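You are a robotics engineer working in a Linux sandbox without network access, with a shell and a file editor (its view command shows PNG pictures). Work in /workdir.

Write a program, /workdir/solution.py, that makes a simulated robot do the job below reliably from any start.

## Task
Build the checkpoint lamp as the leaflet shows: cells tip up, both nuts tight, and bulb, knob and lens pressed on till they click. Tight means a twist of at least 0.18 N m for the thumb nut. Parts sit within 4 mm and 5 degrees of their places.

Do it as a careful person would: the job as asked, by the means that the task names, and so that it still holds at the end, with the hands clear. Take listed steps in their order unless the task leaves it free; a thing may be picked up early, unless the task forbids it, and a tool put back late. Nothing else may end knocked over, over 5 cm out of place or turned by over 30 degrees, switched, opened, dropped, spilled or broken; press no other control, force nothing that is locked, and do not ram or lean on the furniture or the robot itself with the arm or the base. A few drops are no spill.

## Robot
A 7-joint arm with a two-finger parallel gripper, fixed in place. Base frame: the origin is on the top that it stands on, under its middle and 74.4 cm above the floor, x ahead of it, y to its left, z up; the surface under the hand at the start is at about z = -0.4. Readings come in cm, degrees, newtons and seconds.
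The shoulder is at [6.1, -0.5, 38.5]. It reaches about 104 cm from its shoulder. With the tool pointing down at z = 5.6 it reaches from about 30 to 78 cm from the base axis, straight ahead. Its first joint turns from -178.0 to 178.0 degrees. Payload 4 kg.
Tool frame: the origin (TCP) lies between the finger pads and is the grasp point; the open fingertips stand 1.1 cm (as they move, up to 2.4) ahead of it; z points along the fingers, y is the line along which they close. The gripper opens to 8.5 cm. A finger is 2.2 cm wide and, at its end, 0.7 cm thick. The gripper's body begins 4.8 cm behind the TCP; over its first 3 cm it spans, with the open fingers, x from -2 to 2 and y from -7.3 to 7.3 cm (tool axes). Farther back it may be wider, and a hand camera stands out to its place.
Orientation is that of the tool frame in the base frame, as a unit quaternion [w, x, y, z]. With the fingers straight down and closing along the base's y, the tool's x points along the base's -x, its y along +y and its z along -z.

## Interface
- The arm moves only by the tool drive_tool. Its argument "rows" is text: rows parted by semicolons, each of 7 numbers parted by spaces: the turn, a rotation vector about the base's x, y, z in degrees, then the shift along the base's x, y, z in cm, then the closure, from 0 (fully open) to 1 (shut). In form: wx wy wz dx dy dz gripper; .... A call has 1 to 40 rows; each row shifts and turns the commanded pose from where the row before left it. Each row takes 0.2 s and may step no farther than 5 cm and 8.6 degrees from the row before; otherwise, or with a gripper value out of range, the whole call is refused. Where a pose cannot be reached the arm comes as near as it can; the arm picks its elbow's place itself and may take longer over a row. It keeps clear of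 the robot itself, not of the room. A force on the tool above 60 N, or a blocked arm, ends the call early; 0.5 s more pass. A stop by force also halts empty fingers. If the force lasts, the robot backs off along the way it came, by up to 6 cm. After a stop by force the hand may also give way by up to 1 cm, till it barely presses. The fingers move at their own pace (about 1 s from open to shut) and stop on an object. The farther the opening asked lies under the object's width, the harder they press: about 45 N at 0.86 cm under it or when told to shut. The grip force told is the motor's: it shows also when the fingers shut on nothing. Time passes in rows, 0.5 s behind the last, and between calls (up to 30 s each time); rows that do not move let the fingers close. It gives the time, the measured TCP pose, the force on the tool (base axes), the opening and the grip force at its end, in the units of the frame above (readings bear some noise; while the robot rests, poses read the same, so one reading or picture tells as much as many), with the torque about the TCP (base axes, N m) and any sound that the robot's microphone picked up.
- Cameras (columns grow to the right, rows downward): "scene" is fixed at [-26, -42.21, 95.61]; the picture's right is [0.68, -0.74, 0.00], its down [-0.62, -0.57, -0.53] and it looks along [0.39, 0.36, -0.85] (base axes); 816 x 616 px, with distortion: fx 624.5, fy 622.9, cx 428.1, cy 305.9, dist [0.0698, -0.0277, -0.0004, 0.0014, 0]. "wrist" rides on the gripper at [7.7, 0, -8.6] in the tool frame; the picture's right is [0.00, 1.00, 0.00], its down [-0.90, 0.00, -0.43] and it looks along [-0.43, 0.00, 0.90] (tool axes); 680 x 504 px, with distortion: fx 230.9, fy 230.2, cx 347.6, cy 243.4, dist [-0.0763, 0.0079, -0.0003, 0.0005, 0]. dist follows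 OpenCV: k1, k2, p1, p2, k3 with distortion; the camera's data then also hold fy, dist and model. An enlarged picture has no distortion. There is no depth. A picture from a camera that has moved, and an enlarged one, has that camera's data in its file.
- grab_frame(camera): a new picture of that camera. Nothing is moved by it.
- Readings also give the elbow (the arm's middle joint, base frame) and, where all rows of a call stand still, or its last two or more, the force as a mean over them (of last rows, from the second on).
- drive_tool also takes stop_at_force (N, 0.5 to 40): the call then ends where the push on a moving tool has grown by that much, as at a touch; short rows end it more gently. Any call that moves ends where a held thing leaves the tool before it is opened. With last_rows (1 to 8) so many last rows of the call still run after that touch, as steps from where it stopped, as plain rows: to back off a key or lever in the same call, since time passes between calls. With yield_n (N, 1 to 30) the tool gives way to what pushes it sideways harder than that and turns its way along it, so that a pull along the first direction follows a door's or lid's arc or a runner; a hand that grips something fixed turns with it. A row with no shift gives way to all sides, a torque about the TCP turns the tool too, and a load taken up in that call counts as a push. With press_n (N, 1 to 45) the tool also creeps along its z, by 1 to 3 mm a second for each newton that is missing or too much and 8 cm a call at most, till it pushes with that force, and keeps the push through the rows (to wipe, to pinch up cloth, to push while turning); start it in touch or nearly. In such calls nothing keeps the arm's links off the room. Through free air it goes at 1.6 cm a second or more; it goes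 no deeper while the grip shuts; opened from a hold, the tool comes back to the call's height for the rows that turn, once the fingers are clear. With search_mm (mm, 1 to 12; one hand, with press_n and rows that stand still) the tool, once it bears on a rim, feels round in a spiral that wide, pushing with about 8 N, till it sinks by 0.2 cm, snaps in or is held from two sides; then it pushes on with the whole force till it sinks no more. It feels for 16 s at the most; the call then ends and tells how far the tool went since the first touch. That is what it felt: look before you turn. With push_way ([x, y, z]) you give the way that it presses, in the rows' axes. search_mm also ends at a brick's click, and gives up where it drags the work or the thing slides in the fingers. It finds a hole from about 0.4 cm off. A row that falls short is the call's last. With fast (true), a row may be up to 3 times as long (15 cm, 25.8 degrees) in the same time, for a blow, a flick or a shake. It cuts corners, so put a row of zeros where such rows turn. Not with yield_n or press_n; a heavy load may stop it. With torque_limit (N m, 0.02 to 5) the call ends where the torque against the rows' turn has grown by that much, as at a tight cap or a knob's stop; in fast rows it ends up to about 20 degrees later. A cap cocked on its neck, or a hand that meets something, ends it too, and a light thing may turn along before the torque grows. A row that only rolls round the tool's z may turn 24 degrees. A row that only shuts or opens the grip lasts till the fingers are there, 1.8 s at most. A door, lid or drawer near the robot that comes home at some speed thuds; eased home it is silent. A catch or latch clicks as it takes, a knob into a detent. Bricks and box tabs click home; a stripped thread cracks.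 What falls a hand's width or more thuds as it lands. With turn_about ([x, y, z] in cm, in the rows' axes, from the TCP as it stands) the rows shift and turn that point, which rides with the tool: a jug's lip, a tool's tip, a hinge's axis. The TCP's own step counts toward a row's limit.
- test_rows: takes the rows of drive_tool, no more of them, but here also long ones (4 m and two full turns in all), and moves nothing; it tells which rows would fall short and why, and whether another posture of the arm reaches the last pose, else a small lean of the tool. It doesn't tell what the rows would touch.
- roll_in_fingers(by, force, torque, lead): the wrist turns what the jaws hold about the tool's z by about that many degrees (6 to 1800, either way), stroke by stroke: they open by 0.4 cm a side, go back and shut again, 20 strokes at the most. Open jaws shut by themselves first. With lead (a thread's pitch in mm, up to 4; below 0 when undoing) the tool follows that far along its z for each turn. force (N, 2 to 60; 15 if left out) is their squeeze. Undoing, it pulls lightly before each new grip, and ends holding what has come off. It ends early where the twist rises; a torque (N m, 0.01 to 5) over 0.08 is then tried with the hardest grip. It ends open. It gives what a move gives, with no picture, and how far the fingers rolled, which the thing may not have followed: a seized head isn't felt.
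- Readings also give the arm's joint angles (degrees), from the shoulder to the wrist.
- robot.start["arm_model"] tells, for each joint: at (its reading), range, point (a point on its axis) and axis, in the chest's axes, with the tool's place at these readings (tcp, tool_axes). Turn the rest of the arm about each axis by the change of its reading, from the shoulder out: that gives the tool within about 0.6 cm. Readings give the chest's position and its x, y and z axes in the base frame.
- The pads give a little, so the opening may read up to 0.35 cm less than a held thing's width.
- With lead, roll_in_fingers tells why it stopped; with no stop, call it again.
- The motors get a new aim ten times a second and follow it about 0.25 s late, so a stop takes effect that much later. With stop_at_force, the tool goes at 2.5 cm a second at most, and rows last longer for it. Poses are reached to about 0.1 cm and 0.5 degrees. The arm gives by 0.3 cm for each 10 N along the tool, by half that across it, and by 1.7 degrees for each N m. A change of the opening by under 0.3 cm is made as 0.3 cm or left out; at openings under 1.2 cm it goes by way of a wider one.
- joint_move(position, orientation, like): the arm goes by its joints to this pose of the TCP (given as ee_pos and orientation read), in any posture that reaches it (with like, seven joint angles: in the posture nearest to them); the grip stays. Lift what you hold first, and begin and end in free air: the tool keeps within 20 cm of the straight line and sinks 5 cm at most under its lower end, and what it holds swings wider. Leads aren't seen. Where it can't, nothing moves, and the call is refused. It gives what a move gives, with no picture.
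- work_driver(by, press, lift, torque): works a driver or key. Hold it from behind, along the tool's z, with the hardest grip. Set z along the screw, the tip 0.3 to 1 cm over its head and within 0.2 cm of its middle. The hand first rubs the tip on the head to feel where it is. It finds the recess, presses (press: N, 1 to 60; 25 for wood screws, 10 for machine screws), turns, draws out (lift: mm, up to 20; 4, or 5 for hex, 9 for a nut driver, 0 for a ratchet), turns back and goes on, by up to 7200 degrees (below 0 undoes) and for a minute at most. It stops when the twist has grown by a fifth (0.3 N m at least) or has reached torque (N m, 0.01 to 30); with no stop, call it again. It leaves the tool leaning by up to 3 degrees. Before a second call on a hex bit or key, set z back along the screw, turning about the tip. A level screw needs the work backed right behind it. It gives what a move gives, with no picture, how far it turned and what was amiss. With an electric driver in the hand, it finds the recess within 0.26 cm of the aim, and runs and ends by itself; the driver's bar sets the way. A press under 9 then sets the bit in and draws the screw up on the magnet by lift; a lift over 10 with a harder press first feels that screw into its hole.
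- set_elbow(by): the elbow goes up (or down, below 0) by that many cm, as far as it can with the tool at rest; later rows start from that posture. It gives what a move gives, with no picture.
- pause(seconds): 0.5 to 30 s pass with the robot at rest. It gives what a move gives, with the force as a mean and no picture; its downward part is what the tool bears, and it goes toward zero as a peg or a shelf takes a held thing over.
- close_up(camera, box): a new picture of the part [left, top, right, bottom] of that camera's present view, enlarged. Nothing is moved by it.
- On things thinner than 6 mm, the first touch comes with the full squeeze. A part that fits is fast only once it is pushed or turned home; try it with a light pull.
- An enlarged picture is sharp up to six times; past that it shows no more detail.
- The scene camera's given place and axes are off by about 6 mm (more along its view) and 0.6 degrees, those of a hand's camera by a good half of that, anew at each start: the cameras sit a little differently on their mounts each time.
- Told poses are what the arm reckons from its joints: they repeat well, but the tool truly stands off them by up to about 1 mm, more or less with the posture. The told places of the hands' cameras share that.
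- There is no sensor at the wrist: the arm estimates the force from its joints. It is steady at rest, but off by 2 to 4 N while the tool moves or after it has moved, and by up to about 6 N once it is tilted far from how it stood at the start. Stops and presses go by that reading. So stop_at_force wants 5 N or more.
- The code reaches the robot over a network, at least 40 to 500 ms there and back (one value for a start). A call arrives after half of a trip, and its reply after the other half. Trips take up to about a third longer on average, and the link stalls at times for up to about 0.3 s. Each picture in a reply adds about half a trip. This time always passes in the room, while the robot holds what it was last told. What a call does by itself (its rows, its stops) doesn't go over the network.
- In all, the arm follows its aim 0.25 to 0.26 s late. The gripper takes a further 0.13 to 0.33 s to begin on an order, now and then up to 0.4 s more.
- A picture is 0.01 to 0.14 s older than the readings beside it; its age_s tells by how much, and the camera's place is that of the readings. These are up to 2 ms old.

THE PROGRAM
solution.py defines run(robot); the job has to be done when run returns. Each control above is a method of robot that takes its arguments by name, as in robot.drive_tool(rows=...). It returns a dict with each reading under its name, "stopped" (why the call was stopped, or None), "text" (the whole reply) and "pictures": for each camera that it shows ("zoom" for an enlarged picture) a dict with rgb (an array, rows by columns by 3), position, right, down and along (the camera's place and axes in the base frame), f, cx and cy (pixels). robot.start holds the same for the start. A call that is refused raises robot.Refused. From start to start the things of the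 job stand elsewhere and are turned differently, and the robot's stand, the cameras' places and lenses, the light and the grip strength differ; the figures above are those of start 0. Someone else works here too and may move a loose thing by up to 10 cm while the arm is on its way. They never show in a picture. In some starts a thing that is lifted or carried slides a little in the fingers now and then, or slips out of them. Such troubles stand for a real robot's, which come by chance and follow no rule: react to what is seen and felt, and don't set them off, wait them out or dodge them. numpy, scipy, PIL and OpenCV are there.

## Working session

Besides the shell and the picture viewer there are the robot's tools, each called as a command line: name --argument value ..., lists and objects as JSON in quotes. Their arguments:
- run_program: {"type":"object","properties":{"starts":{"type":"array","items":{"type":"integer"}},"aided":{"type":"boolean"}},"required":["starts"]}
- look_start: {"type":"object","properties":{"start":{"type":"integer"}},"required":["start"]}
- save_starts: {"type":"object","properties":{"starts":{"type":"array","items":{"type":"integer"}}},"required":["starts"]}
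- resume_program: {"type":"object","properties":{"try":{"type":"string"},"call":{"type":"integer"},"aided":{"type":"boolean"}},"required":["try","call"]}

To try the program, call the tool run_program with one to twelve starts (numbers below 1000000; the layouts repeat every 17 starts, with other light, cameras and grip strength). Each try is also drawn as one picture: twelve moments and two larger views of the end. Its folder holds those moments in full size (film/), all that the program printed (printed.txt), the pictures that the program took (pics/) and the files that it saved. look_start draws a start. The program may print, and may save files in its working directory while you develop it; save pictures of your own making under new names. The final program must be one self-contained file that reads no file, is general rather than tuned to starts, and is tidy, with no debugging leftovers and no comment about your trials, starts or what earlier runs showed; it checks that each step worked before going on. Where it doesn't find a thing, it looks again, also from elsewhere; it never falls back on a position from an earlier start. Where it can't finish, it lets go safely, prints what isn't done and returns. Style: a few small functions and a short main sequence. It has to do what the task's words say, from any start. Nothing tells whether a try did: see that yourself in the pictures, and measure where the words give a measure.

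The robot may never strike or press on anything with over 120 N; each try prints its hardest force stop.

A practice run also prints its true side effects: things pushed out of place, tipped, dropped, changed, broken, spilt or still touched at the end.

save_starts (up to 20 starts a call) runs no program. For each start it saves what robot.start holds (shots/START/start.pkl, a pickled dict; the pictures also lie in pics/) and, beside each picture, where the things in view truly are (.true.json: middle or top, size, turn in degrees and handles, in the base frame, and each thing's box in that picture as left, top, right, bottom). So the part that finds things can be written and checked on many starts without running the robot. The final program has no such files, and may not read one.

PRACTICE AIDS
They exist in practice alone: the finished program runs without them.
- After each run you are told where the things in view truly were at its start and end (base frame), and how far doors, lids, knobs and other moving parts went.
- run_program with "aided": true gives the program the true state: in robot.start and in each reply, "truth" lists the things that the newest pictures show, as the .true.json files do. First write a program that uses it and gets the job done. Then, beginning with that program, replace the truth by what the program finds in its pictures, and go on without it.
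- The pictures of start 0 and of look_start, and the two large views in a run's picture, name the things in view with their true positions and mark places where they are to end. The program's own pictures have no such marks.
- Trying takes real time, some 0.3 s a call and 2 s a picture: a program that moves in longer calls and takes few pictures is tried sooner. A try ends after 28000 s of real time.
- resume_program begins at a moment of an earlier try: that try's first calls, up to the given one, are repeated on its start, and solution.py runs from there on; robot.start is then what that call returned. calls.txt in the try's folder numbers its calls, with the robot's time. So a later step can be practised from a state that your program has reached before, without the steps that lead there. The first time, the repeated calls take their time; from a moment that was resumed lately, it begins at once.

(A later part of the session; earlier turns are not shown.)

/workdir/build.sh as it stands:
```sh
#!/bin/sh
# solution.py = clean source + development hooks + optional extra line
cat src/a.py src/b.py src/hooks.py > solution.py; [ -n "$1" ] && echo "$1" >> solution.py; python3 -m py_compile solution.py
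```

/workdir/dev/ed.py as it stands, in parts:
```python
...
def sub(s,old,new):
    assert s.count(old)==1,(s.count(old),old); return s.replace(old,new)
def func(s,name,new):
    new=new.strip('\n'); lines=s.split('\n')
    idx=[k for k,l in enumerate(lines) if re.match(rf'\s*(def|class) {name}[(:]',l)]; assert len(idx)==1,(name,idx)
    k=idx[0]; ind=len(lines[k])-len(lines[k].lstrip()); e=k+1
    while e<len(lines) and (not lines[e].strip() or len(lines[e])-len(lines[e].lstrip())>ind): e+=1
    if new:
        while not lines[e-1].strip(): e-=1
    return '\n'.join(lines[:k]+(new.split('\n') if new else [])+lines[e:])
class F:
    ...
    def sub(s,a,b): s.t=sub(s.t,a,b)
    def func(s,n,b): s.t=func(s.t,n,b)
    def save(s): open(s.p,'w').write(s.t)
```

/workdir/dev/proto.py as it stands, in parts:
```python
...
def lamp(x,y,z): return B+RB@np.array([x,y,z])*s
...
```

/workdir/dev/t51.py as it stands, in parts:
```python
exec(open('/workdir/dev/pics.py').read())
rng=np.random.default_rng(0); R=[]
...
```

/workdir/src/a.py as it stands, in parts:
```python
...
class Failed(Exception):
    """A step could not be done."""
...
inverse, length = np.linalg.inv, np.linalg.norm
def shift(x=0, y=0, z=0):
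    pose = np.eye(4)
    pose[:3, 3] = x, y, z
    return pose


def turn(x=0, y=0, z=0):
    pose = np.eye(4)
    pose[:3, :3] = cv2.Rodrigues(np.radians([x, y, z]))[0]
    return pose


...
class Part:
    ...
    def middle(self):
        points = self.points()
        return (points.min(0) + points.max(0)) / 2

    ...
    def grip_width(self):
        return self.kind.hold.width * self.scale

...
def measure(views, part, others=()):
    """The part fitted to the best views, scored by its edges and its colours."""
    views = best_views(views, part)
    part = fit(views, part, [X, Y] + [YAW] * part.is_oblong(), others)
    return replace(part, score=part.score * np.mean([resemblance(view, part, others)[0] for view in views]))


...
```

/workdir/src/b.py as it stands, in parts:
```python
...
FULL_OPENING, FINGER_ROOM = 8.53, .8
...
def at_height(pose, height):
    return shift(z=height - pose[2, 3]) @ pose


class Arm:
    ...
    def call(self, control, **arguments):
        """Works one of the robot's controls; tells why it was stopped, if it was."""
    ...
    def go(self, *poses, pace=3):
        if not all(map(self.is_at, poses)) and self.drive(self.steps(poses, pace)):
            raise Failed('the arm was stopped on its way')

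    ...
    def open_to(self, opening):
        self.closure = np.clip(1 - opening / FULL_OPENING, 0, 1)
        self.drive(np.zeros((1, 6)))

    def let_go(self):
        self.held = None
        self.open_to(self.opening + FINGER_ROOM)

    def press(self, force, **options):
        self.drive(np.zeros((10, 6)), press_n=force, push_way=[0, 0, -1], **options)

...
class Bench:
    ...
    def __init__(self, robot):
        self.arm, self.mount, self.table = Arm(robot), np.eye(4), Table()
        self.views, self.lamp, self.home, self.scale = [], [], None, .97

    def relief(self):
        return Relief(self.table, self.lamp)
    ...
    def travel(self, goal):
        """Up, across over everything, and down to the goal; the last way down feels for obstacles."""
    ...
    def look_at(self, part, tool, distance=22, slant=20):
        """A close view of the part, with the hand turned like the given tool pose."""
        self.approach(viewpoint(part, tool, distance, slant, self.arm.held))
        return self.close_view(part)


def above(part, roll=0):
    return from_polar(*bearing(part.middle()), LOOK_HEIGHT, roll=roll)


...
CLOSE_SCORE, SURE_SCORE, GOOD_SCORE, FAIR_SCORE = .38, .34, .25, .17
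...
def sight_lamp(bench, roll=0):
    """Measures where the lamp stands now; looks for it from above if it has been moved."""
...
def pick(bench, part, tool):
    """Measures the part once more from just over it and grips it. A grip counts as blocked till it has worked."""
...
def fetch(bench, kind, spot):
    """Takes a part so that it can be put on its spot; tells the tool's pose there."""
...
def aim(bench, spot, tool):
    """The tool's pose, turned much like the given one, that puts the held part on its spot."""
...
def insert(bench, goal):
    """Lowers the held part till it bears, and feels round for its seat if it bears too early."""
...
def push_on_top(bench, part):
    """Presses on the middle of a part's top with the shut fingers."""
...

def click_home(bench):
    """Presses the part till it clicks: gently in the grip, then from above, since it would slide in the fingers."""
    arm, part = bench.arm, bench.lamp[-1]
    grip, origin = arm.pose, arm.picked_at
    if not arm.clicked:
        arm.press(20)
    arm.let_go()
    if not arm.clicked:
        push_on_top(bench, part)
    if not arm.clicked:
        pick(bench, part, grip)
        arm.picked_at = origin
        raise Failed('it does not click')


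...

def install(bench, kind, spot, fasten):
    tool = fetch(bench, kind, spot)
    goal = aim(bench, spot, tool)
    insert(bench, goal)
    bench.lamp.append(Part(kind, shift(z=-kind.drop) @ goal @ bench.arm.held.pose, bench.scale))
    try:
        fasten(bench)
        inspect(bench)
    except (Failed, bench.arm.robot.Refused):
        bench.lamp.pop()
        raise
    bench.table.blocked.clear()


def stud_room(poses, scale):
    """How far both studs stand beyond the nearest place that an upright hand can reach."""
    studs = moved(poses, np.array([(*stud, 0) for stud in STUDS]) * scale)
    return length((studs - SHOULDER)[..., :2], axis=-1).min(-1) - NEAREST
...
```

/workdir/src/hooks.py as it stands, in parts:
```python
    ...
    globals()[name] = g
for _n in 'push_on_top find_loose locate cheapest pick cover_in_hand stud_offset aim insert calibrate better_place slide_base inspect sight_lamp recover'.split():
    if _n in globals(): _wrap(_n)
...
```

```bash
cd /workdir && ls runs | tail -20 && cat runs/030*/log.txt | cut -c1-420 | head -60
```

```text
028_start284
028_start288
028_start291
028_start294
028_start296
028_start301
028_start305
029_start306
029_start307
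029_start309
029_start310
029_start313
029_start314
029_start315
029_start316
029_start319
029_start320
029_start321
029_start322
030_start306
[1 932s]    . roll_  by=70 torque=0.35 [32.46, -2.39, 10.78] F [0.3, -0.5, 1.1] Tz -0.12 w 3.8 q [-1, 35, 6, 141, -34, 6, -31] fingers rolled: 70.0 / strokes: 2
[2 936s]    . drive 17 [32.47, -2.41, 10.46] F [-1.7, -0.5, 0.8] Tz -0.09 w 3.8 q [-8, 36, -4, 140, 35, 5, 40] 
[3 946s]    . roll_  by=140 torque=0.35 [32.42, -2.35, 10.4] F [-0.8, 1.0, 0.9] Tz -0.19 w 3.72 q [-1, 36, 6, 140, -34, 5, -32] fingers rolled: 140.0 / strokes: 2
[4 950s]    . drive 17 [32.51, -2.36, 10.37] F [-1.1, -0.5, 0.6] Tz -0.1 w 3.72 q [-9, 36, -5, 140, 35, 5, 39] 
[5 960s]    . roll_  by=140 torque=0.35 [32.44, -2.45, 10.38] F [0.1, 0.2, 0.7] Tz -0.06 w 3.76 q [-2, 36, 5, 140, -33, 5, -31] fingers rolled: 140.0 / strokes: 2
[6 964s]    . drive 17 [32.44, -2.23, 10.34] F [-0.2, 0.9, 2.0] Tz -0.09 w 3.76 q [-9, 36, -5, 140, 36, 5, 39] 
[7 973s]    . roll_  by=140 torque=0.35 [32.44, -2.45, 10.3] F [0.3, 0.4, 1.8] Tz -0.13 w 3.8 q [-3, 36, 4, 141, -33, 4, -32] fingers rolled: 140.0 / strokes: 2
[8 977s]    . drive 17 [32.46, -2.27, 10.28] F [-0.5, -0.4, 2.3] Tz -0.11 w 3.8 q [-8, 36, -4, 141, 36, 4, 39] 
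[9 987s]    . roll_  by=140 torque=0.35 [32.49, -2.46, 10.26] F [-1.0, 0.2, 2.4] Tz -0.07 w 3.72 q [-2, 36, 4, 141, -33, 4, -32] fingers rolled: 140.0 / strokes: 2
[10 991s]    . drive 17 [32.45, -2.22, 10.43] F [-1.2, -1.3, 1.8] Tz -0.15 w 3.72 q [-9, 36, -5, 140, 36, 6, 38] 
[11 1001s]    . roll_  by=140 torque=0.35 [32.48, -2.49, 10.48] F [-0.4, -1.0, 0.9] Tz -0.03 w 3.76 q [-3, 35, 4, 141, -33, 5, -32] fingers rolled: 140.0 / strokes: 2
[12 1005s]    . drive 17 [32.42, -2.36, 10.26] F [-0.3, -1.1, 1.8] Tz 0.0 w 3.76 q [-8, 36, -3, 141, 36, 4, 38] 
[13 1014s]    . roll_  by=140 torque=0.35 [32.46, -2.39, 10.23] F [-0.2, -1.1, 1.4] Tz 0.05 w 3.8 q [-3, 36, 3, 141, -33, 3, -32] fingers rolled: 140.0 / strokes: 2
[14 1019s]    . drive 17 [32.45, -2.39, 10.36] F [0.2, -0.4, 1.6] Tz -0.11 w 3.8 q [-8, 36, -4, 141, 36, 4, 38] 
[15 1028s]    . roll_  by=140 torque=0.35 [32.43, -2.35, 10.32] F [-0.6, -0.4, 1.6] Tz -0.1 w 3.76 q [-2, 36, 5, 141, -33, 4, -32] fingers rolled: 140.0 / strokes: 2
[16 1033s]    . drive 17 [32.47, -2.32, 10.34] F [-1.0, -0.9, 1.0] Tz -0.1 w 3.76 q [-9, 36, -5, 140, 36, 5, 38] 
[17 1042s]    . roll_  by=140 torque=0.35 [32.47, -2.42, 10.3] F [-1.4, 0.3, 1.2] Tz -0.12 w 3.76 q [-2, 36, 5, 140, -32, 5, -32] fingers rolled: 140.0 / strokes: 2
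[18 1046s]    . drive 17 [32.38, -2.46, 10.26] F [-0.3, -0.3, 0.9] Tz -0.02 w 3.76 q [-8, 36, -4, 140, 37, 5, 38] 
[19 1056s]    . roll_  by=140 torque=0.35 [32.43, -2.31, 10.28] F [-0.7, 0.0, 1.6] Tz 0.06 w 3.8 q [-2, 36, 5, 140, -32, 5, -32] fingers rolled: 140.0 / strokes: 2
[20 1060s]    . drive 17 [32.48, -2.33, 10.42] F [-1.0, -1.1, 1.4] Tz -0.12 w 3.8 q [-9, 36, -5, 140, 36, 5, 38] 
[21 1070s]    . roll_  by=140 torque=0.35 [32.47, -2.41, 10.38] F [0.6, -0.3, 1.0] Tz -0.09 w 3.76 q [-2, 36, 4, 141, -33, 4, -32] fingers rolled: 140.0 / strokes: 2
[22 1074s]    . drive 17 [32.4, -2.43, 10.34] F [-0.2, -1.1, 1.1] Tz 0.01 w 3.76 q [-8, 36, -4, 141, 37, 4, 38] 
[23 1083s]    . roll_  by=140 torque=0.35 [32.46, -2.31, 10.37] F [-1.2, 0.4, 1.1] Tz -0.02 w 3.8 q [-2, 36, 4, 141, -33, 4, -33] fingers rolled: 140.0 / strokes: 2
[24 1087s]    . drive 17 [32.45, -2.28, 10.33] F [-1.0, -0.2, 0.7] Tz -0.06 w 3.8 q [-7, 36, -3, 141, 37, 3, 38] 
[25 1097s]    . roll_  by=140 torque=0.35 [32.55, -2.32, 10.39] F [-0.7, 0.1, 1.4] Tz -0.04 w 3.8 q [-1, 36, 5, 141, -33, 4, -33] fingers rolled: 140.0 / strokes: 2
[26 1101s]    . drive 17 [32.53, -2.32, 10.35] F [-0.4, -0.3, 1.1] Tz -0.01 w 3.8 q [-8, 36, -4, 140, 36, 5, 38] 
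[27 1110s]    . roll_  by=140 torque=0.35 [32.46, -2.42, 10.29] F [-0.6, -0.5, 1.3] Tz -0.17 w 3.76 q [-2, 36, 5, 141, -32, 4, -33] fingers rolled: 140.0 / strokes: 2
[28 1115s]    . drive 17 [32.42, -2.45, 10.48] F [-0.9, -0.2, 1.4] Tz -0.13 w 3.76 q [-8, 36, -4, 141, 36, 5, 37] 
[29 1124s]    . roll_  by=140 torque=0.35 [32.41, -2.25, 10.44] F [-1.3, -0.9, 1.7] Tz -0.06 w 3.8 q [-1, 35, 5, 141, -33, 4, -33] fingers rolled: 140.0 / strokes: 2
[30 1129s]    . drive 17 [32.38, -2.4, 10.45] F [-0.8, -0.3, 0.9] Tz -0.08 w 3.8 q [-9, 36, -5, 140, 37, 5, 38] 
[31 1138s]    . roll_  by=140 torque=0.35 [32.46, -2.32, 10.45] F [-1.5, 0.7, 0.5] Tz 0.13 w 3.8 q [-1, 35, 5, 141, -32, 5, -33] fingers rolled: 140.0 / strokes: 2
[32 1142s]    . drive 17 [32.45, -2.32, 10.42] F [-1.7, 0.7, 2.0] Tz -0.03 w 3.8 q [-8, 36, -5, 140, 36, 6, 38] 
[33 1161s]    . roll_  by=140 torque=0.35 [32.44, -2.34, 10.35] F [-0.9, -0.1, 1.5] Tz 0.12 w 3.76 q [-5, 36, 0, 140, -3, 4, -3] fingers rolled: 108.0 / strokes: 3 / stopped: the twist at the wrist rose to the torque asked for
[33 1161s] end real 818 cpu 1
```

```bash
cd /workdir && grep -h "roll_" runs/0*/log.txt | sed -E 's/.*q \[[^]]*\]//' | sed -E 's/[0-9.-]+/N/g' | sort | uniq -c | sort -rn | head -20
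```

```text
    387  fingers rolled: N / strokes: N
    141  fingers rolled: N / strokes: N / stopped: the twist at the wrist rose to the torque asked for
      4  stops so far: N, the hardest at N N / fingers rolled: N / strokes: N
      4  fingers rolled: N / strokes: N / stopped: the jaws are shut, and hold nothing
      4  fingers rolled: N / strokes: N / stopped: the grip shut on nothing
      2  stops so far: N, the hardest at N N / fingers rolled: N / strokes: N / stopped: the twist at the wrist rose to the torque asked for
      1  stops so far: N, the hardest at N N / stopped: the force on the tool passed its limit at N N (the readings are from after the stop); the commanded pose is now the measured one / fingers rolled: N / strokes: N
```

```bash
cd /workdir && cat dev/ed.py && grep -n "def screw_tight" -A14 src/b.py | head -20 && for d in runs/028_* runs/029_*; do awk '/roll_/ && !f {print prev; f=1} /install/ {f=0} /drive/ {prev=$0}' $d/log.txt | sed -E 's/.*(\[[-0-9., ]+\]) F.*q (\[[^]]*\]).*/\1 \2/'; done | paste - - | head -30
```

```text
import re
def sub(s,old,new):
    assert s.count(old)==1,(s.count(old),old); return s.replace(old,new)
def func(s,name,new):
    new=new.strip('\n'); lines=s.split('\n')
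    idx=[k for k,l in enumerate(lines) if re.match(rf'\s*(def|class) {name}[(:]',l)]; assert len(idx)==1,(name,idx)
    k=idx[0]; ind=len(lines[k])-len(lines[k].lstrip()); e=k+1
    while e<len(lines) and (not lines[e].strip() or len(lines[e])-len(lines[e].lstrip())>ind): e+=1
    if new:
        while not lines[e-1].strip(): e-=1
    return '\n'.join(lines[:k]+(new.split('\n') if new else [])+lines[e:])
class F:
    def __init__(s,p): s.p='/workdir/src/'+p+'.py'; s.t=open(s.p).read()
    def sub(s,a,b): s.t=sub(s.t,a,b)
    def func(s,n,b): s.t=func(s.t,n,b)
    def save(s): open(s.p,'w').write(s.t)
876:def screw_tight(bench):
877-    """Rolls the nut down to well over the twist that is needed; asks for less if the pads keep slipping."""
878-    arm = bench.arm
879-    seated = bench.lamp[-1].pose @ inverse(arm.held.pose)
880-    width, arm.held = arm.opening, None
881-    for torque in 4 * [.35] + 4 * [.25]:
882-        stopped = arm.call('roll_in_fingers', by=1800, force=15, torque=torque, lead=2.5)
883-        arm.open_to(width + FINGER_ROOM)
884-        if 'torque asked' in stopped:
885-            return
886-        arm.feel(at_height(arm.pose, seated[2, 3] + .3))
887-    raise Failed('it does not come tight')
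888-
889-
890-def inspect(bench):
[26.57, -15.9, 10.83] [-37, 34, 1, 142, -2, 4, 1]	[31.36, -1.61, 10.83] [-4, 34, 0, 142, 0, 3, 5]
[32.96, 4.13, 10.39] [8, 36, 0, 139, 0, 5, 0]	[45.59, -3.81, 10.45] [-6, 41, 0, 116, -1, 23, 5]
[35.69, -3.55, 10.7] [-6, 36, 1, 134, -1, 10, 1]	[34.79, 12.13, 10.64] [23, 36, 0, 132, 1, 12, 9]
[37.34, 23.92, 10.42] [37, 41, -1, 116, 1, 23, 18]	[32.97, 38.4, 10.46] [54, 45, 0, 102, 1, 32, 1]
[32.12, -11.4, 10.85] [-23, 35, 0, 136, 0, 9, -5]	[31.33, 4.37, 10.89] [9, 34, 0, 142, 0, 4, 3]
[33.26, -6.99, 11.41] [-15, 34, 0, 137, 0, 9, -2]	[31.54, -22.39, 11.46] [-41, 36, 1, 127, -1, 17, -14]
[32.74, -8.49, 10.31] [-18, 36, 0, 138, -1, 6, 6]	[30.91, 6.66, 10.39] [16, 35, 1, 143, 0, 2, 0]
[32.99, 4.14, 10.4] [8, 36, -1, 139, 1, 5, -1]	[45.63, -3.81, 10.37] [-5, 41, 1, 116, -1, 23, 5]
[35.77, -3.55, 10.84] [-6, 36, 1, 134, -1, 10, 1]	[34.77, 12.15, 10.76] [23, 36, 0, 132, 1, 12, 9]
[32.13, -11.49, 10.83] [-24, 35, 0, 137, 1, 8, -4]	[31.32, 4.3, 10.82] [10, 34, 1, 142, 0, 3, 2]
[33.3, -7.02, 11.52] [-16, 34, -1, 138, 0, 9, -2]	[31.53, -22.43, 11.57] [-41, 36, 1, 127, -1, 17, -14]
[32.95, -7.98, 10.12] [-17, 36, 0, 138, -2, 6, 6]	[30.91, 7.21, 10.38] [16, 36, 0, 142, 2, 3, 0]
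[27.64, -16.58, 10.83] [-37, 35, 0, 139, -1, 6, 0]	[32.47, -2.37, 10.78] [-5, 35, 0, 140, 0, 5, 4]
[34.04, -6.6, 10.74] [-13, 35, 0, 137, 0, 8, 0]	[37.59, 7.97, 10.75] [13, 37, 0, 130, -1, 14, 14]
[36.25, 27.35, 11.12] [43, 40, 1, 114, -1, 26, 2]	[35.22, 42.73, 11.21] [55, 49, 0, 91, 1, 40, -2]
[31.55, -9.62, 10.65] [-21, 35, 0, 139, 1, 6, 3]	[27.02, -24.84, 10.98] [-50, 36, 0, 129, 0, 15, 4]
[32.11, -10.92, 10.87] [-23, 35, 0, 137, -1, 8, 3]	[32.46, 4.9, 10.92] [11, 34, 0, 140, 1, 6, -3]
[22.89, 30.97, 11.46] [61, 37, -1, 124, 1, 19, 0]	[36.59, 23.67, 11.44] [37, 38, -1, 119, 1, 22, 4]
[31.13, 4.33, 11.63] [9, 33, 0, 143, -1, 4, -3]	[26.97, 19.55, 11.75] [43, 33, 0, 137, 2, 10, 0]
[12.24, -29.64, 11.0] [-78, 35, 1, 134, -3, 11, -1]	[24.37, -20.25, 10.95] [-48, 34, 0, 139, -1, 6, -3]
[32.72, 26.51, 10.99] [45, 39, 0, 120, 2, 21, -8]	[47.22, 28.91, 11.03] [35, 48, 0, 95, 0, 38, -4]
[33.3, -8.46, 10.58] [-16, 36, 1, 137, -1, 8, 2]	[32.46, 6.78, 10.62] [14, 35, 0, 139, 0, 6, -1]
```

```bash
cd /workdir && mkdir -p old/v9b && cp src/*.py old/v9b/ && cat > /tmp/e1.py <<'EOF'
import sys; sys.path.insert(0,'/workdir/dev')
from ed import *
b=F('b')
b.sub("""        self.views, self.lamp, self.home, self.scale = [], [], None, .97
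""","""        self.views, self.lamp, self.home, self.scale = [], [], None, .97
        self.unchecked = None  # the lamp's newest part as it was held, till it has been checked
""")
b.func('click_home','''
def click_home(bench):
    """Presses the part till it clicks: gently in the grip, then from above, since it would slide in the fingers."""
    arm, part, origin = bench.arm, bench.lamp[-1], bench.arm.picked_at
    if arm.held and not arm.clicked:
        arm.press(20)
    arm.let_go()
    if not arm.clicked:
        push_on_top(bench, part)
    if not arm.clicked:
        pick(bench, part, part.pose @ inverse(bench.unchecked.pose))
        arm.picked_at = origin
        raise Failed('it does not click')
''')
b.func('screw_tight','''
def screw_tight(bench):
    """Rolls the nut down to well over the twist that is needed; asks for less if the pads keep slipping.

    Each stroke begins at the same pose, so that the hand cannot wander and drag the lamp along.
    """
    arm, nut = bench.arm, bench.lamp[-1]
    grip = shift(z=.3) @ nut.pose @ inverse(bench.unchecked.pose)
    if not arm.held:
        arm.open_to(nut.grip_width() + 2 * FINGER_ROOM)
        bench.travel(grip)
    start, arm.held = at_height(arm.pose, grip[2, 3]) @ turn(z=-70), None
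    for angle, torque in [(70, .35)] + 27 * [(140, .35)] + 12 * [(140, .25)]:
        stopped = arm.call('roll_in_fingers', by=angle, force=15, torque=torque, lead=1.25)
        arm.closure = 1 - (nut.grip_width() + 1.2) / FULL_OPENING
        if stopped:
            break
        arm.go(start)
    if 'torque asked' not in stopped:
        raise Failed('it does not come tight')
''')
b.func('inspect','''
def sits(bench, slack):
    """Looks whether the lamp's newest part sits on its place, from other sides too if need be."""
    sight_lamp(bench)
    *others, part = bench.lamp
    looks = (measure([bench.look_at(part, above(part, roll), 26)], part, others) for roll in (0, 80, -80))
    return any(seen.score > FAIR_SCORE and length(seen.middle() - part.middle()) < slack for seen in looks)
''')
b.func('install','''
def install(bench, kind, spot, fasten):
    """Puts a part on, fastens it and checks it. One that an earlier attempt has left on its place stays there."""
    slack = .35 if fasten is leave else .6
    if bench.unchecked and not sits(bench, slack):
        bench.lamp, bench.unchecked = bench.lamp[:-1], None
    if not bench.unchecked:
        goal = aim(bench, spot, fetch(bench, kind, spot))
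        insert(bench, goal)
        bench.unchecked = bench.arm.held
        bench.lamp.append(Part(kind, shift(z=-kind.drop) @ goal @ bench.unchecked.pose, bench.scale))
    fasten(bench)
    if not sits(bench, slack):
        raise Failed('it does not sit on its place')
    bench.unchecked = None
    bench.table.blocked.clear()
''')
b.save()
h=F('hooks'); h.sub("slide_base inspect sight_lamp","slide_base sits sight_lamp"); h.save()
EOF
python3 /tmp/e1.py && ./build.sh
sed -n '/^def click_home/,/^def stud_room/p' src/b.py
```

```text
def click_home(bench):
    """Presses the part till it clicks: gently in the grip, then from above, since it would slide in the fingers."""
    arm, part, origin = bench.arm, bench.lamp[-1], bench.arm.picked_at
    if arm.held and not arm.clicked:
        arm.press(20)
    arm.let_go()
    if not arm.clicked:
        push_on_top(bench, part)
    if not arm.clicked:
        pick(bench, part, part.pose @ inverse(bench.unchecked.pose))
        arm.picked_at = origin
        raise Failed('it does not click')


def screw_tight(bench):
    """Rolls the nut down to well over the twist that is needed; asks for less if the pads keep slipping.

    Each stroke begins at the same pose, so that the hand cannot wander and drag the lamp along.
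    """
    arm, nut = bench.arm, bench.lamp[-1]
    grip = shift(z=.3) @ nut.pose @ inverse(bench.unchecked.pose)
    if not arm.held:
        arm.open_to(nut.grip_width() + 2 * FINGER_ROOM)
        bench.travel(grip)
    start, arm.held = at_height(arm.pose, grip[2, 3]) @ turn(z=-70), None
    for angle, torque in [(70, .35)] + 27 * [(140, .35)] + 12 * [(140, .25)]:
        stopped = arm.call('roll_in_fingers', by=angle, force=15, torque=torque, lead=1.25)
        arm.closure = 1 - (nut.grip_width() + 1.2) / FULL_OPENING
        if stopped:
            break
        arm.go(start)
    if 'torque asked' not in stopped:
        raise Failed('it does not come tight')


def sits(bench, slack):
    """Looks whether the lamp's newest part sits on its place, from other sides too if need be."""
    sight_lamp(bench)
    *others, part = bench.lamp
    looks = (measure([bench.look_at(part, above(part, roll), 26)], part, others) for roll in (0, 80, -80))
    return any(seen.score > FAIR_SCORE and length(seen.middle() - part.middle()) < slack for seen in looks)


def install(bench, kind, spot, fasten):
    """Puts a part on, fastens it and checks it. One that an earlier attempt has left on its place stays there."""
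    slack = .35 if fasten is leave else .6
    if bench.unchecked and not sits(bench, slack):
        bench.lamp, bench.unchecked = bench.lamp[:-1], None
    if not bench.unchecked:
        goal = aim(bench, spot, fetch(bench, kind, spot))
        insert(bench, goal)
        bench.unchecked = bench.arm.held
        bench.lamp.append(Part(kind, shift(z=-kind.drop) @ goal @ bench.unchecked.pose, bench.scale))
    fasten(bench)
    if not sits(bench, slack):
        raise Failed('it does not sit on its place')
    bench.unchecked = None
    bench.table.blocked.clear()


def stud_room(poses, scale):
```

```bash
cd /workdir && cat > /tmp/e2.py <<'EOF'
import sys; sys.path.insert(0,'/workdir/dev')
from ed import *
b=F('b')
b.sub('''from other sides too if need be."""
    sight_lamp(bench)
''','''from other sides too if need be."""
''')
b.sub('''    fasten(bench)
    if not sits''','''    fasten(bench)
    sight_lamp(bench)
    if not sits''')
b.save()
EOF
python3 /tmp/e2.py && ./build.sh
```

```text
(no output)
```

run_program --starts '[306,314,315,323,324,327,330,331,332,336,337,339]' --aided true

```text
start 306: the program ran to its end; ended at 1819 s after 629 calls; force stops 0; side effects: none; picture: runs/031_start306/film.png
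truly, at the start (base frame, cm): lamp base middle [27.7, -8.7, 4.3], turned -108.0 degrees; lamp cell middle [14.2, -32.8, 2.4], turned -26.0 degrees; lamp cell middle [33.2, -48.2, 2.4], turned -16.0 degrees; lamp cell middle [32.6, -26.6, 2.4], turned 71.0 degrees; lamp cell middle [19.9, -23.8, 2.4], turned -54.0 degrees; lamp cover middle [39.9, 19.9, 2.3], turned -133.0 degrees; reflector ring middle [20.6, 35.7, 0.5], turned 48.0 degrees; thumb nut middle [14.2, 12.0, 0.4], turned -17.0 degrees; thumb nut middle [18.9, 20.2, 0.4], turned 76.0 degrees; plug-in bulb middle [1.6, -27.9, 0.6], turned 34.0 degrees; amber lens middle [23.9, -34.7, 4.3], turned 117.0 degrees; switch knob middle [41.6, 2.4, 0.4], turned -164.0 degrees; leaflet middle [51.9, -17.6, 12.4], turned -97.0 degrees; bulb block middle [19.9, -45.3, 0.6], turned -98.0 degrees
truly, at the end (base frame, cm): lamp base middle [29.9, -9.3, 4.3], turned -110.0 degrees; lamp cover middle [30.0, -9.4, 7.0], turned 71.0 degrees; thumb nut middle [32.4, -2.3, 8.3], turned -172.0 degrees; thumb nut middle [27.4, -16.4, 8.3], turned -126.0 degrees; amber lens middle [30.0, -9.4, 12.2], turned 157.0 degrees; switch knob middle [35.5, -5.8, 8.3], turned 176.0 degrees; leaflet middle [51.9, -17.6, 12.4], turned -97.0 degrees
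629 The lamp is built.

start 314: the simulator could not run this start; take another

start 315: the program ran to its end; ended at 1925 s after 720 calls; force stops 0; side effects: none; picture: runs/031_start315/film.png
truly, at the start (base frame, cm): lamp base middle [31.2, 4.7, 4.3], turned -104.0 degrees; lamp cell middle [41.8, -28.3, 2.3], turned 53.0 degrees; lamp cell middle [22.1, -38.4, 2.3], turned 99.0 degrees; lamp cell middle [37.3, -19.6, 2.3], turned -20.0 degrees; lamp cover middle [45.8, 26.7, 2.2], turned -103.0 degrees; reflector ring middle [25.6, 40.6, 0.3], turned 168.0 degrees; thumb nut middle [42.8, 5.7, 0.2], turned 14.0 degrees; thumb nut middle [25.0, 28.4, 0.2], turned 78.0 degrees; plug-in bulb middle [35.3, -26.1, 0.5], turned 125.0 degrees; amber lens middle [17.7, -14.6, 4.3], turned -127.0 degrees; switch knob middle [16.8, 20.4, 0.2], turned 122.0 degrees; leaflet middle [58.1, -2.7, 13.0], turned -105.0 degrees; bulb block middle [21.4, -30.0, 2.3], turned -104.0 degrees
truly, at the end (base frame, cm): lamp base middle [33.5, 4.8, 4.3], turned -99.0 degrees; lamp cover middle [33.5, 4.8, 7.1], turned 80.0 degrees; thumb nut middle [34.7, 12.4, 8.3], turned 102.0 degrees; thumb nut middle [32.3, -2.8, 8.3], turned 78.0 degrees; amber lens middle [33.5, 4.8, 12.4], turned -89.0 degrees; switch knob middle [38.5, 9.4, 8.4], turned 148.0 degrees; leaflet middle [58.1, -2.7, 13.0], turned -105.0 degrees
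145 cell: it slipped out of the fingers
231 cell: it is no longer where it was seen
262 cell: it slipped out of the fingers
343 cover: it does not go in
720 The lamp is built.

start 323: the program ran to its end; ended at 1648 s after 615 calls; force stops 0; side effects: none; picture: runs/031_start323/film.png
truly, at the start (base frame, cm): lamp base middle [27.7, -8.7, 4.3], turned -108.0 degrees; lamp cell middle [14.2, -32.8, 2.4], turned -26.0 degrees; lamp cell middle [33.2, -48.2, 2.4], turned -16.0 degrees; lamp cell middle [32.6, -26.6, 2.4], turned 71.0 degrees; lamp cell middle [19.9, -23.8, 2.4], turned -54.0 degrees; lamp cover middle [39.9, 19.9, 2.3], turned -133.0 degrees; reflector ring middle [20.6, 35.7, 0.5], turned 48.0 degrees; thumb nut middle [14.2, 12.0, 0.4], turned -17.0 degrees; thumb nut middle [18.9, 20.2, 0.4], turned 76.0 degrees; plug-in bulb middle [1.6, -27.9, 0.6], turned 34.0 degrees; amber lens middle [23.9, -34.7, 4.3], turned 117.0 degrees; switch knob middle [41.6, 2.4, 0.4], turned -164.0 degrees; bulb block middle [19.9, -45.3, 0.6], turned -98.0 degrees; leaflet middle [51.9, -17.6, 12.4], turned -97.0 degrees
truly, at the end (base frame, cm): lamp base middle [30.0, -9.4, 4.3], turned -110.0 degrees; lamp cover middle [30.0, -9.4, 7.0], turned 70.0 degrees; thumb nut middle [27.4, -16.5, 8.3], turned -145.0 degrees; thumb nut middle [32.6, -2.4, 8.3], turned -56.0 degrees; amber lens middle [30.0, -9.4, 12.2], turned 157.0 degrees; switch knob middle [35.6, -5.9, 8.3], turned -175.0 degrees; leaflet middle [51.9, -17.6, 12.4], turned -97.0 degrees
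615 The lamp is built.

start 324: the program ran to its end; ended at 1776 s after 635 calls; force stops 0; side effects: none; picture: runs/031_start324/film.png
truly, at the start (base frame, cm): lamp base middle [35.7, 0.7, 4.3], turned 76.0 degrees; lamp cell middle [43.6, -16.9, 2.5], turned -148.0 degrees; lamp cell middle [27.2, -20.4, 2.5], turned -128.0 degrees; lamp cell middle [37.9, -16.0, 2.5], turned -156.0 degrees; lamp cell middle [48.1, -26.7, 2.5], turned 176.0 degrees; lamp cover middle [39.4, 37.3, 2.4], turned 164.0 degrees; reflector ring middle [12.2, 44.4, 0.5], turned 137.0 degrees; thumb nut middle [14.4, 12.7, 0.4], turned 160.0 degrees; thumb nut middle [20.6, 14.3, 0.4], turned -8.0 degrees; plug-in bulb middle [29.9, -29.0, 0.7], turned -10.0 degrees; switch knob middle [32.2, 16.9, 0.5], turned 16.0 degrees; leaflet middle [57.9, 6.7, 12.5], turned -89.0 degrees
truly, at the end (base frame, cm): lamp base middle [35.7, 0.7, 4.3], turned 76.0 degrees; lamp cover middle [35.7, 0.7, 7.0], turned 76.0 degrees; thumb nut middle [34.0, -6.5, 8.2], turned 66.0 degrees; thumb nut middle [37.4, 7.9, 8.2], turned -70.0 degrees; amber lens middle [35.7, 0.7, 12.2], turned 86.0 degrees; switch knob middle [40.8, 4.8, 8.3], turned -158.0 degrees; leaflet middle [57.9, 6.7, 12.5], turned -89.0 degrees
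53 cell: it is no longer where it was seen
468 bulb: the hand met something beside it
634 The lamp is built.

start 327: the simulator could not run this start; take another

start 330: the program ran to its end; ended at 3721 s after 920 calls; force stops 0; side effects: none; picture: runs/031_start330/film.png
truly, at the start (base frame, cm): lamp base middle [31.7, -3.6, 4.1], turned 93.0 degrees; lamp cell middle [38.3, -40.8, 2.2], turned -31.0 degrees; lamp cell middle [8.1, -26.6, 2.2], turned 15.0 degrees; lamp cover middle [39.2, 31.5, 2.1], turned 76.0 degrees; reflector ring middle [21.9, 26.8, 0.1], turned -119.0 degrees; thumb nut middle [25.3, 41.2, 0.0], turned 173.0 degrees; plug-in bulb middle [13.1, -34.8, 0.3], turned -88.0 degrees; amber lens middle [30.7, -25.4, 4.1], turned -42.0 degrees; switch knob middle [21.4, 16.8, 0.1], turned 32.0 degrees; leaflet middle [54.1, -5.4, 13.4], turned -94.0 degrees
truly, at the end (base frame, cm): lamp base middle [32.2, -3.1, 4.1], turned 89.0 degrees; lamp cover middle [32.2, -3.1, 7.0], turned 89.0 degrees; reflector ring middle [21.9, 26.8, 0.1], turned -119.0 degrees; thumb nut middle [64.2, 20.2, 0.0], turned -63.0 degrees; thumb nut middle [32.1, -11.0, 8.3], turned 42.0 degrees; plug-in bulb middle [13.1, -34.8, 0.3], turned -88.0 degrees; amber lens middle [30.7, -25.4, 4.1], turned -42.0 degrees; switch knob middle [21.4, 16.8, 0.1], turned 32.0 degrees; leaflet middle [54.1, -5.4, 13.4], turned -94.0 degrees
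253 thumb nut: it slipped out of the fingers
395 thumb nut: it is nowhere to be seen
475 thumb nut: it is nowhere to be seen
525 thumb nut: it is nowhere to be seen
593 thumb nut: it is nowhere to be seen
644 thumb nut: it is nowhere to be seen
688 thumb nut: it is nowhere to be seen
750 thumb nut: it is nowhere to be seen
796 thumb nut: it is nowhere to be seen
871 thumb nut: it is nowhere to be seen
918 thumb nut: it is nowhere to be seen
920 Not done: thumb nut, reflector ring, bulb, knob, lens

start 331: the program ran to its end; ended at 1519 s after 561 calls; force stops 0; side effects: none; picture: runs/031_start331/film.png
truly, at the start (base frame, cm): lamp base middle [28.6, -10.1, 4.5], turned -89.0 degrees; lamp cell middle [16.1, -17.4, 2.6], turned 0.0 degrees; lamp cell middle [44.0, -14.3, 2.6], turned 14.0 degrees; lamp cell middle [19.0, -33.6, 2.6], turned 177.0 degrees; lamp cell middle [17.8, -41.6, 2.6], turned 66.0 degrees; lamp cover middle [39.3, 18.5, 2.5], turned -93.0 degrees; reflector ring middle [18.0, 21.2, 0.6], turned -58.0 degrees; thumb nut middle [40.4, -1.8, 0.5], turned 94.0 degrees; thumb nut middle [20.0, 29.1, 0.5], turned -35.0 degrees; plug-in bulb middle [23.5, -50.6, 0.8], turned 96.0 degrees; amber lens middle [30.2, -33.5, 4.5], turned 20.0 degrees; switch knob middle [19.8, 6.6, 0.6], turned 22.0 degrees; bulb block middle [29.2, -46.6, 2.6], turned -91.0 degrees
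truly, at the end (base frame, cm): lamp base middle [29.8, -12.5, 4.5], turned -106.0 degrees; lamp cover middle [29.8, -12.5, 7.3], turned 74.0 degrees; thumb nut middle [31.8, -5.2, 8.5], turned 42.0 degrees; thumb nut middle [27.8, -19.8, 8.5], turned -115.0 degrees; amber lens middle [29.8, -12.5, 12.5], turned 44.0 degrees; switch knob middle [35.1, -8.6, 8.5], turned 66.0 degrees; leaflet middle [57.3, -10.5, 12.5], turned -91.0 degrees
561 The lamp is built.

start 332: the program did not end by itself; ended at 418 s after 207 calls; force stops 0; side effects: none; picture: runs/031_start332/film.png
truly, at the start (base frame, cm): lamp base middle [31.2, 4.7, 4.3], turned -104.0 degrees; lamp cell middle [41.8, -28.3, 2.3], turned 53.0 degrees; lamp cell middle [22.1, -38.4, 2.3], turned 99.0 degrees; lamp cell middle [37.3, -19.6, 2.3], turned -20.0 degrees; lamp cover middle [45.8, 26.7, 2.2], turned -103.0 degrees; reflector ring middle [25.6, 40.6, 0.3], turned 168.0 degrees; thumb nut middle [42.8, 5.7, 0.2], turned 14.0 degrees; thumb nut middle [25.0, 28.4, 0.2], turned 78.0 degrees; plug-in bulb middle [35.3, -26.1, 0.5], turned 125.0 degrees; amber lens middle [17.7, -14.6, 4.3], turned -127.0 degrees; switch knob middle [16.8, 20.4, 0.2], turned 122.0 degrees; battery pack middle [53.9, 55.1, 3.8], turned -104.0 degrees; battery pack middle [48.7, 56.4, 3.8], turned -104.0 degrees; stub aerial middle [36.6, 56.8, 3.9], turned -104.0 degrees; leaflet middle [58.1, -2.7, 13.0], turned -105.0 degrees
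truly, at the end (base frame, cm): lamp base middle [32.8, 4.2, 4.3], turned -91.0 degrees; lamp cell middle [30.1, 1.6, 4.1], turned 62.0 degrees; lamp cell middle [30.3, 7.0, 4.1], turned -171.0 degrees; lamp cell middle [35.4, 1.4, 4.1], turned -162.0 degrees; lamp cell middle [35.4, 6.9, 4.1], turned -151.0 degrees; lamp cover middle [45.8, 26.7, 2.2], turned -103.0 degrees; reflector ring middle [25.6, 40.6, 0.3], turned 168.0 degrees; thumb nut middle [42.8, 5.7, 0.2], turned 14.0 degrees; thumb nut middle [25.0, 28.4, 0.2], turned 78.0 degrees; plug-in bulb middle [35.3, -26.1, 0.5], turned 125.0 degrees; amber lens middle [17.7, -14.6, 4.3], turned -127.0 degrees; switch knob middle [16.8, 20.4, 0.2], turned 122.0 degrees; stub aerial middle [36.6, 56.8, 3.9], turned -104.0 degrees

start 336: the program ran to its end; ended at 1875 s after 648 calls; force stops 0; side effects: none; picture: runs/031_start336/film.png
truly, at the start (base frame, cm): lamp base middle [25.5, 12.6, 4.8], turned -95.0 degrees; lamp cell middle [28.8, -10.5, 2.9], turned 164.0 degrees; lamp cell middle [23.8, -4.9, 2.9], turned 18.0 degrees; lamp cover middle [33.8, 37.2, 2.8], turned -89.0 degrees; reflector ring middle [16.0, 42.3, 0.8], turned -14.0 degrees; thumb nut middle [22.1, 30.9, 0.7], turned -119.0 degrees; thumb nut middle [6.8, 32.4, 0.7], turned -60.0 degrees; plug-in bulb middle [38.6, -27.3, 1.0], turned 110.0 degrees; amber lens middle [37.8, -10.1, 4.8], turned 164.0 degrees; switch knob middle [49.6, 33.3, 0.7], turned 117.0 degrees; leaflet middle [54.8, 6.8, 12.3], turned -90.0 degrees; bulb block middle [27.0, -25.9, 1.0], turned -89.0 degrees
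truly, at the end (base frame, cm): lamp base middle [29.2, 11.8, 4.8], turned -73.0 degrees; lamp cover middle [29.2, 11.8, 7.7], turned 106.0 degrees; thumb nut middle [31.4, 4.3, 9.0], turned 114.0 degrees; thumb nut middle [26.9, 19.4, 9.0], turned -163.0 degrees; amber lens middle [29.2, 11.8, 13.1], turned -89.0 degrees; switch knob middle [31.7, 18.2, 9.0], turned 63.0 degrees; leaflet middle [54.8, 6.8, 12.3], turned -90.0 degrees
82 cell: it slipped out of the fingers
601 lens: it slipped out of the fingers
645 The lamp is built.

start 337: the program ran to its end; ended at 1348 s after 509 calls; force stops 0; side effects: none; picture: runs/031_start337/film.png
truly, at the start (base frame, cm): lamp base middle [16.7, -23.1, 4.3], turned 52.0 degrees; lamp cell middle [-7.2, -44.9, 2.4], turned 160.0 degrees; lamp cell middle [-4.9, -24.9, 2.4], turned -68.0 degrees; lamp cell middle [8.7, -60.9, 2.4], turned -104.0 degrees; lamp cell middle [-12.0, -41.9, 2.4], turned 114.0 degrees; lamp cover middle [39.9, -12.3, 2.3], turned -38.0 degrees; reflector ring middle [33.3, 12.9, 0.4], turned -114.0 degrees; thumb nut middle [26.0, -31.1, 0.3], turned -5.0 degrees; thumb nut middle [45.2, 1.3, 0.3], turned 91.0 degrees; plug-in bulb middle [9.3, -69.6, 0.6], turned -73.0 degrees; amber lens middle [3.7, -39.0, 4.3], turned -34.0 degrees; switch knob middle [5.3, -18.2, 0.3], turned -4.0 degrees; leaflet middle [35.2, -45.9, 12.9], turned -130.0 degrees; bulb block middle [-9.6, -53.2, 0.6], turned -130.0 degrees
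truly, at the end (base frame, cm): lamp base middle [17.8, -24.9, 4.3], turned 41.0 degrees; lamp cover middle [17.7, -25.0, 7.1], turned 41.0 degrees; thumb nut middle [23.5, -19.8, 8.3], turned 49.0 degrees; thumb nut middle [12.0, -29.9, 8.3], turned -92.0 degrees; amber lens middle [17.7, -25.0, 12.4], turned -12.0 degrees; switch knob middle [24.4, -24.6, 8.4], turned 117.0 degrees; stub aerial middle [41.9, 18.6, 3.8], turned -130.0 degrees; battery pack middle [52.6, 12.8, 3.7], turned -130.0 degrees; battery pack middle [56.6, 9.5, 3.7], turned -130.0 degrees; stub aerial middle [44.6, 21.8, 3.8], turned -130.0 degrees
509 The lamp is built.

start 339: the program ran to its end; ended at 1690 s after 588 calls; force stops 0; side effects: none; picture: runs/031_start339/film.png
truly, at the start (base frame, cm): lamp base middle [31.2, -0.9, 3.8], turned -81.0 degrees; lamp cell middle [14.9, -32.9, 1.9], turned 162.0 degrees; lamp cell middle [25.3, -28.3, 1.9], turned 8.0 degrees; lamp cell middle [49.6, -30.6, 1.9], turned 171.0 degrees; lamp cell middle [31.4, -46.7, 1.9], turned 2.0 degrees; lamp cover middle [39.5, 25.6, 1.8], turned -93.0 degrees; reflector ring middle [16.9, 29.3, -0.1], turned -68.0 degrees; thumb nut middle [28.8, 18.9, -0.2], turned -17.0 degrees; thumb nut middle [28.2, 26.7, -0.2], turned -12.0 degrees; plug-in bulb middle [18.3, -22.4, 0.1], turned -39.0 degrees; amber lens middle [36.6, -25.3, 3.8], turned 77.0 degrees; switch knob middle [44.6, -7.1, -0.1], turned 144.0 degrees; bulb block middle [28.1, -38.9, 0.1], turned -93.0 degrees; leaflet middle [58.7, -4.4, 11.8], turned -93.0 degrees
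truly, at the end (base frame, cm): lamp base middle [32.1, 0.1, 3.8], turned -86.0 degrees; lamp cover middle [32.1, 0.2, 6.6], turned 94.0 degrees; thumb nut middle [31.5, 7.7, 7.8], turned -47.0 degrees; thumb nut middle [32.6, -7.5, 7.8], turned -66.0 degrees; amber lens middle [32.1, 0.2, 11.8], turned 121.0 degrees; switch knob middle [35.8, 5.7, 7.9], turned -21.0 degrees; leaflet middle [58.7, -4.4, 11.8], turned -93.0 degrees
244 thumb nut: it is no longer where it was seen
588 The lamp is built.
```

```bash
cd /workdir; df -h /workdir /tmp | cat; free -m; du -sh runs; ls runs | grep 031; ls runs/031_start332 | head -30; cat runs/031_start332/printed.txt; tail -5 runs/031_start332/log.txt | cut -c1-250; tail -3 runs/031_start332/calls.txt | cut -c1-300; ls runs/031_start314 runs/031_start327 2>&1 | head -20
```

```text
Filesystem      Size  Used Avail Use% Mounted on
/dev/vda        252G   18G   64G  22% /
/dev/vda        252G   18G   64G  22% /
               total        used        free      shared  buff/cache   available
Mem:            3984         402        3183          13         660        3581
Swap:              0           0           0
15G	runs
031_start306
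031_start314
031_start315
031_start323
031_start324
031_start327
031_start330
031_start331
031_start332
031_start336
031_start337
031_start339
calls.txt
film
film.png
fit0005_base.jpg
fit0008_base.jpg
fit0011_base.jpg
fit0014_base.jpg
fit0049_base.jpg
fit0054_base.jpg
fit0063_base.jpg
fit0074_cell.jpg
fit0082_base.jpg
fit0093_base.jpg
fit0095_cell.jpg
fit0107_cell.jpg
fit0116_base.jpg
fit0128_base.jpg
fit0130_cell.jpg
fit0143_cell.jpg
fit0154_base.jpg
fit0168_base.jpg
fit0170_cell.jpg
fit0181_cell.jpg
fit0190_base.jpg
fit0202_base.jpg
fit0204_cell.jpg
log.txt
map0063_cell.png
map0095_cell.png
map0130_cell.png
[204 409s]   measure cell score 0.42
[204 409s] sits -> True
[204 409s] ==== install cover real 407 cpu 40
[204 409s] find_loose cover -> <cover [45.69 26.62 -0.29] z[0.0, 0.0, 1.0] yaw-103.4 s0.961 sc0.57>
[205 416s]    . joint  [26.9, 26.81, 30.05] F [0.2, -1.3, -1.0] Tz -0.03 w 4.03 q [50, 8, -2, 120, 0, 46, 0] 
205 416.5 s joint_move
206 416.8 s close_up
207 417.4 s close_up
runs/031_start314:
fit0006_base.jpg
fit0008_base.jpg
fit0011_base.jpg
fit0016_base.jpg
fit0051_base.jpg
fit0057_base.jpg
fit0066_base.jpg
fit0077_cell.jpg
fit0086_base.jpg
fit0098_base.jpg
fit0100_cell.jpg
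fit0112_cell.jpg
fit0121_base.jpg
fit0133_base.jpg
fit0135_cell.jpg
fit0146_cell.jpg
fit0158_base.jpg
fit0171_cell.jpg
fit0180_base.jpg
```

View /workdir/runs/031_start330/film.png

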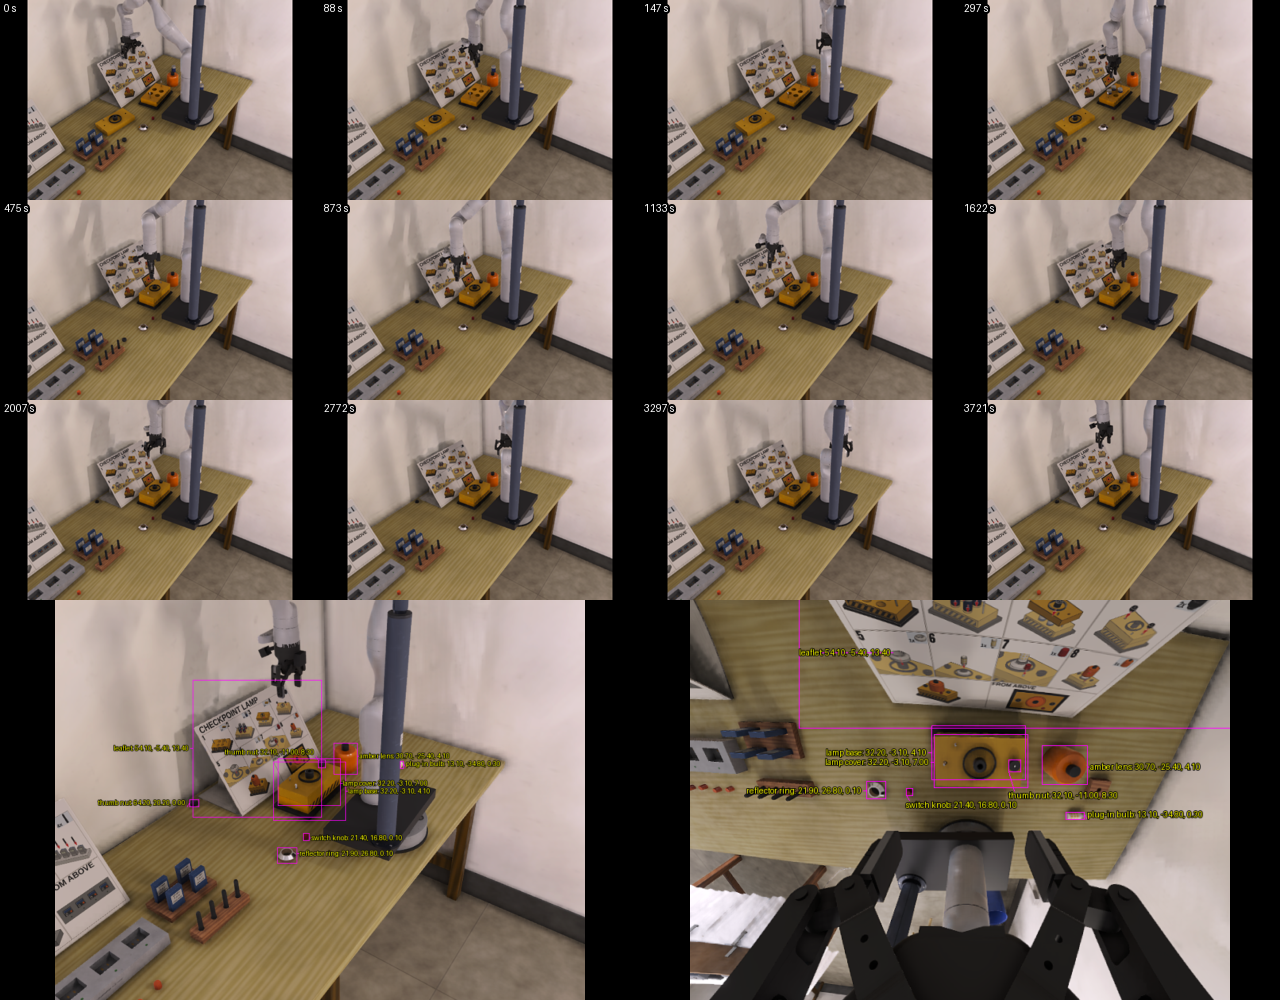

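```bash
cd /workdir && (dmesg 2>/dev/null | tail -15); for s in 314 327; do echo == $s; ls runs/031_start$s | grep -v fit | tr '\n' ' '; echo; tail -4 runs/031_start$s/log.txt | cut -c1-250; grep "==== install" runs/031_start$s/log.txt | tail -1; cat runs/031_start$s/printed.txt 2>/dev/null; done; grep -h "end real" runs/031_*/log.txt
```

```text
== 314
log.txt map0066_cell.png map0100_cell.png map0135_cell.png map0158_cell.png map0195_cell.png pics printed.txt solution.py state0066.pkl state0100.pkl state0135.pkl state0158.pkl state0195.pkl view0155.pkl view0156.pkl view0158.pkl view0160.pkl view0161.pkl view0163.pkl view0164.pkl view0171.pkl view0180.pkl view0193.pkl view0195.pkl view0198.pkl view0199.pkl view0201.pkl view0202.pkl view0207.pkl view0223.pkl view0224.pkl 
[220 439s]    . drive 3 stop_a=6 [11.34, -44.98, 5.11] F [0.6, -0.6, -2.1] Tz -0.11 w 3.81 q [-83, 51, 1, 106, -3, 23, -19] 
[221 444s]    . joint  [10.78, -40.6, 18.76] F [0.2, -1.4, -1.4] Tz 0.05 w 3.81 q [-85, 29, -1, 116, 1, 31, -10] 
[222 446s]    . joint  [10.44, -37.02, 30.03] F [0.4, 0.0, -1.3] Tz -0.03 w 3.81 q [-84, 11, 0, 116, 0, 45, 0] 
[224 446s] find_loose cell -> <cell [ 10.29 -49.28   1.4 ] z[0.249, 0.968, 0.0] yaw75.6 s0.943 sc0.41>
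[195 365s] ==== install cell real 363 cpu 46
152 cell: it slipped out of the fingers
== 327
log.txt map0064_cell.png map0081_cell.png map0112_cell.png map0143_cell.png map0176_cell.png map0208_cover.png pics printed.txt solution.py state0064.pkl state0081.pkl state0112.pkl state0143.pkl state0176.pkl state0208.pkl 
[217 446s] locate cover -> <cover [41.86  6.17 -0.58] z[0.0, 0.0, 1.0] yaw-104.6 s0.991 sc0.51>
[217 446s]   LOCATED cover tipped 0 score 0.51 true lamp cover tilt 0 off [ 0.04 -0.07 -0.07]
[217 446s] find_loose lens -> <lens [50.43 30.55 -0.58] z[0.0, 0.0, 1.0] yaw0.0 s0.991 sc0.08>
[217 446s] cheapest -> <plan 0.0 [10.0, 36.0, 5.0, -0.0, 0.0, -14.0] [-35.0, 29.0, 10.0, -0.0, -0.0, 30.0]>
[208 430s] ==== install cover real 428 cpu 46
74 cell: it is no longer where it was seen
[629 1819s] end real 2623 cpu 186
[720 1925s] end real 2892 cpu 296
[615 1648s] end real 2574 cpu 183
[634 1776s] end real 2615 cpu 205
[920 3721s] end real 5367 cpu 2207
[561 1519s] end real 2414 cpu 171
[645 1875s] end real 2781 cpu 281
[509 1348s] end real 2256 cpu 160
[588 1690s] end real 2544 cpu 184
```

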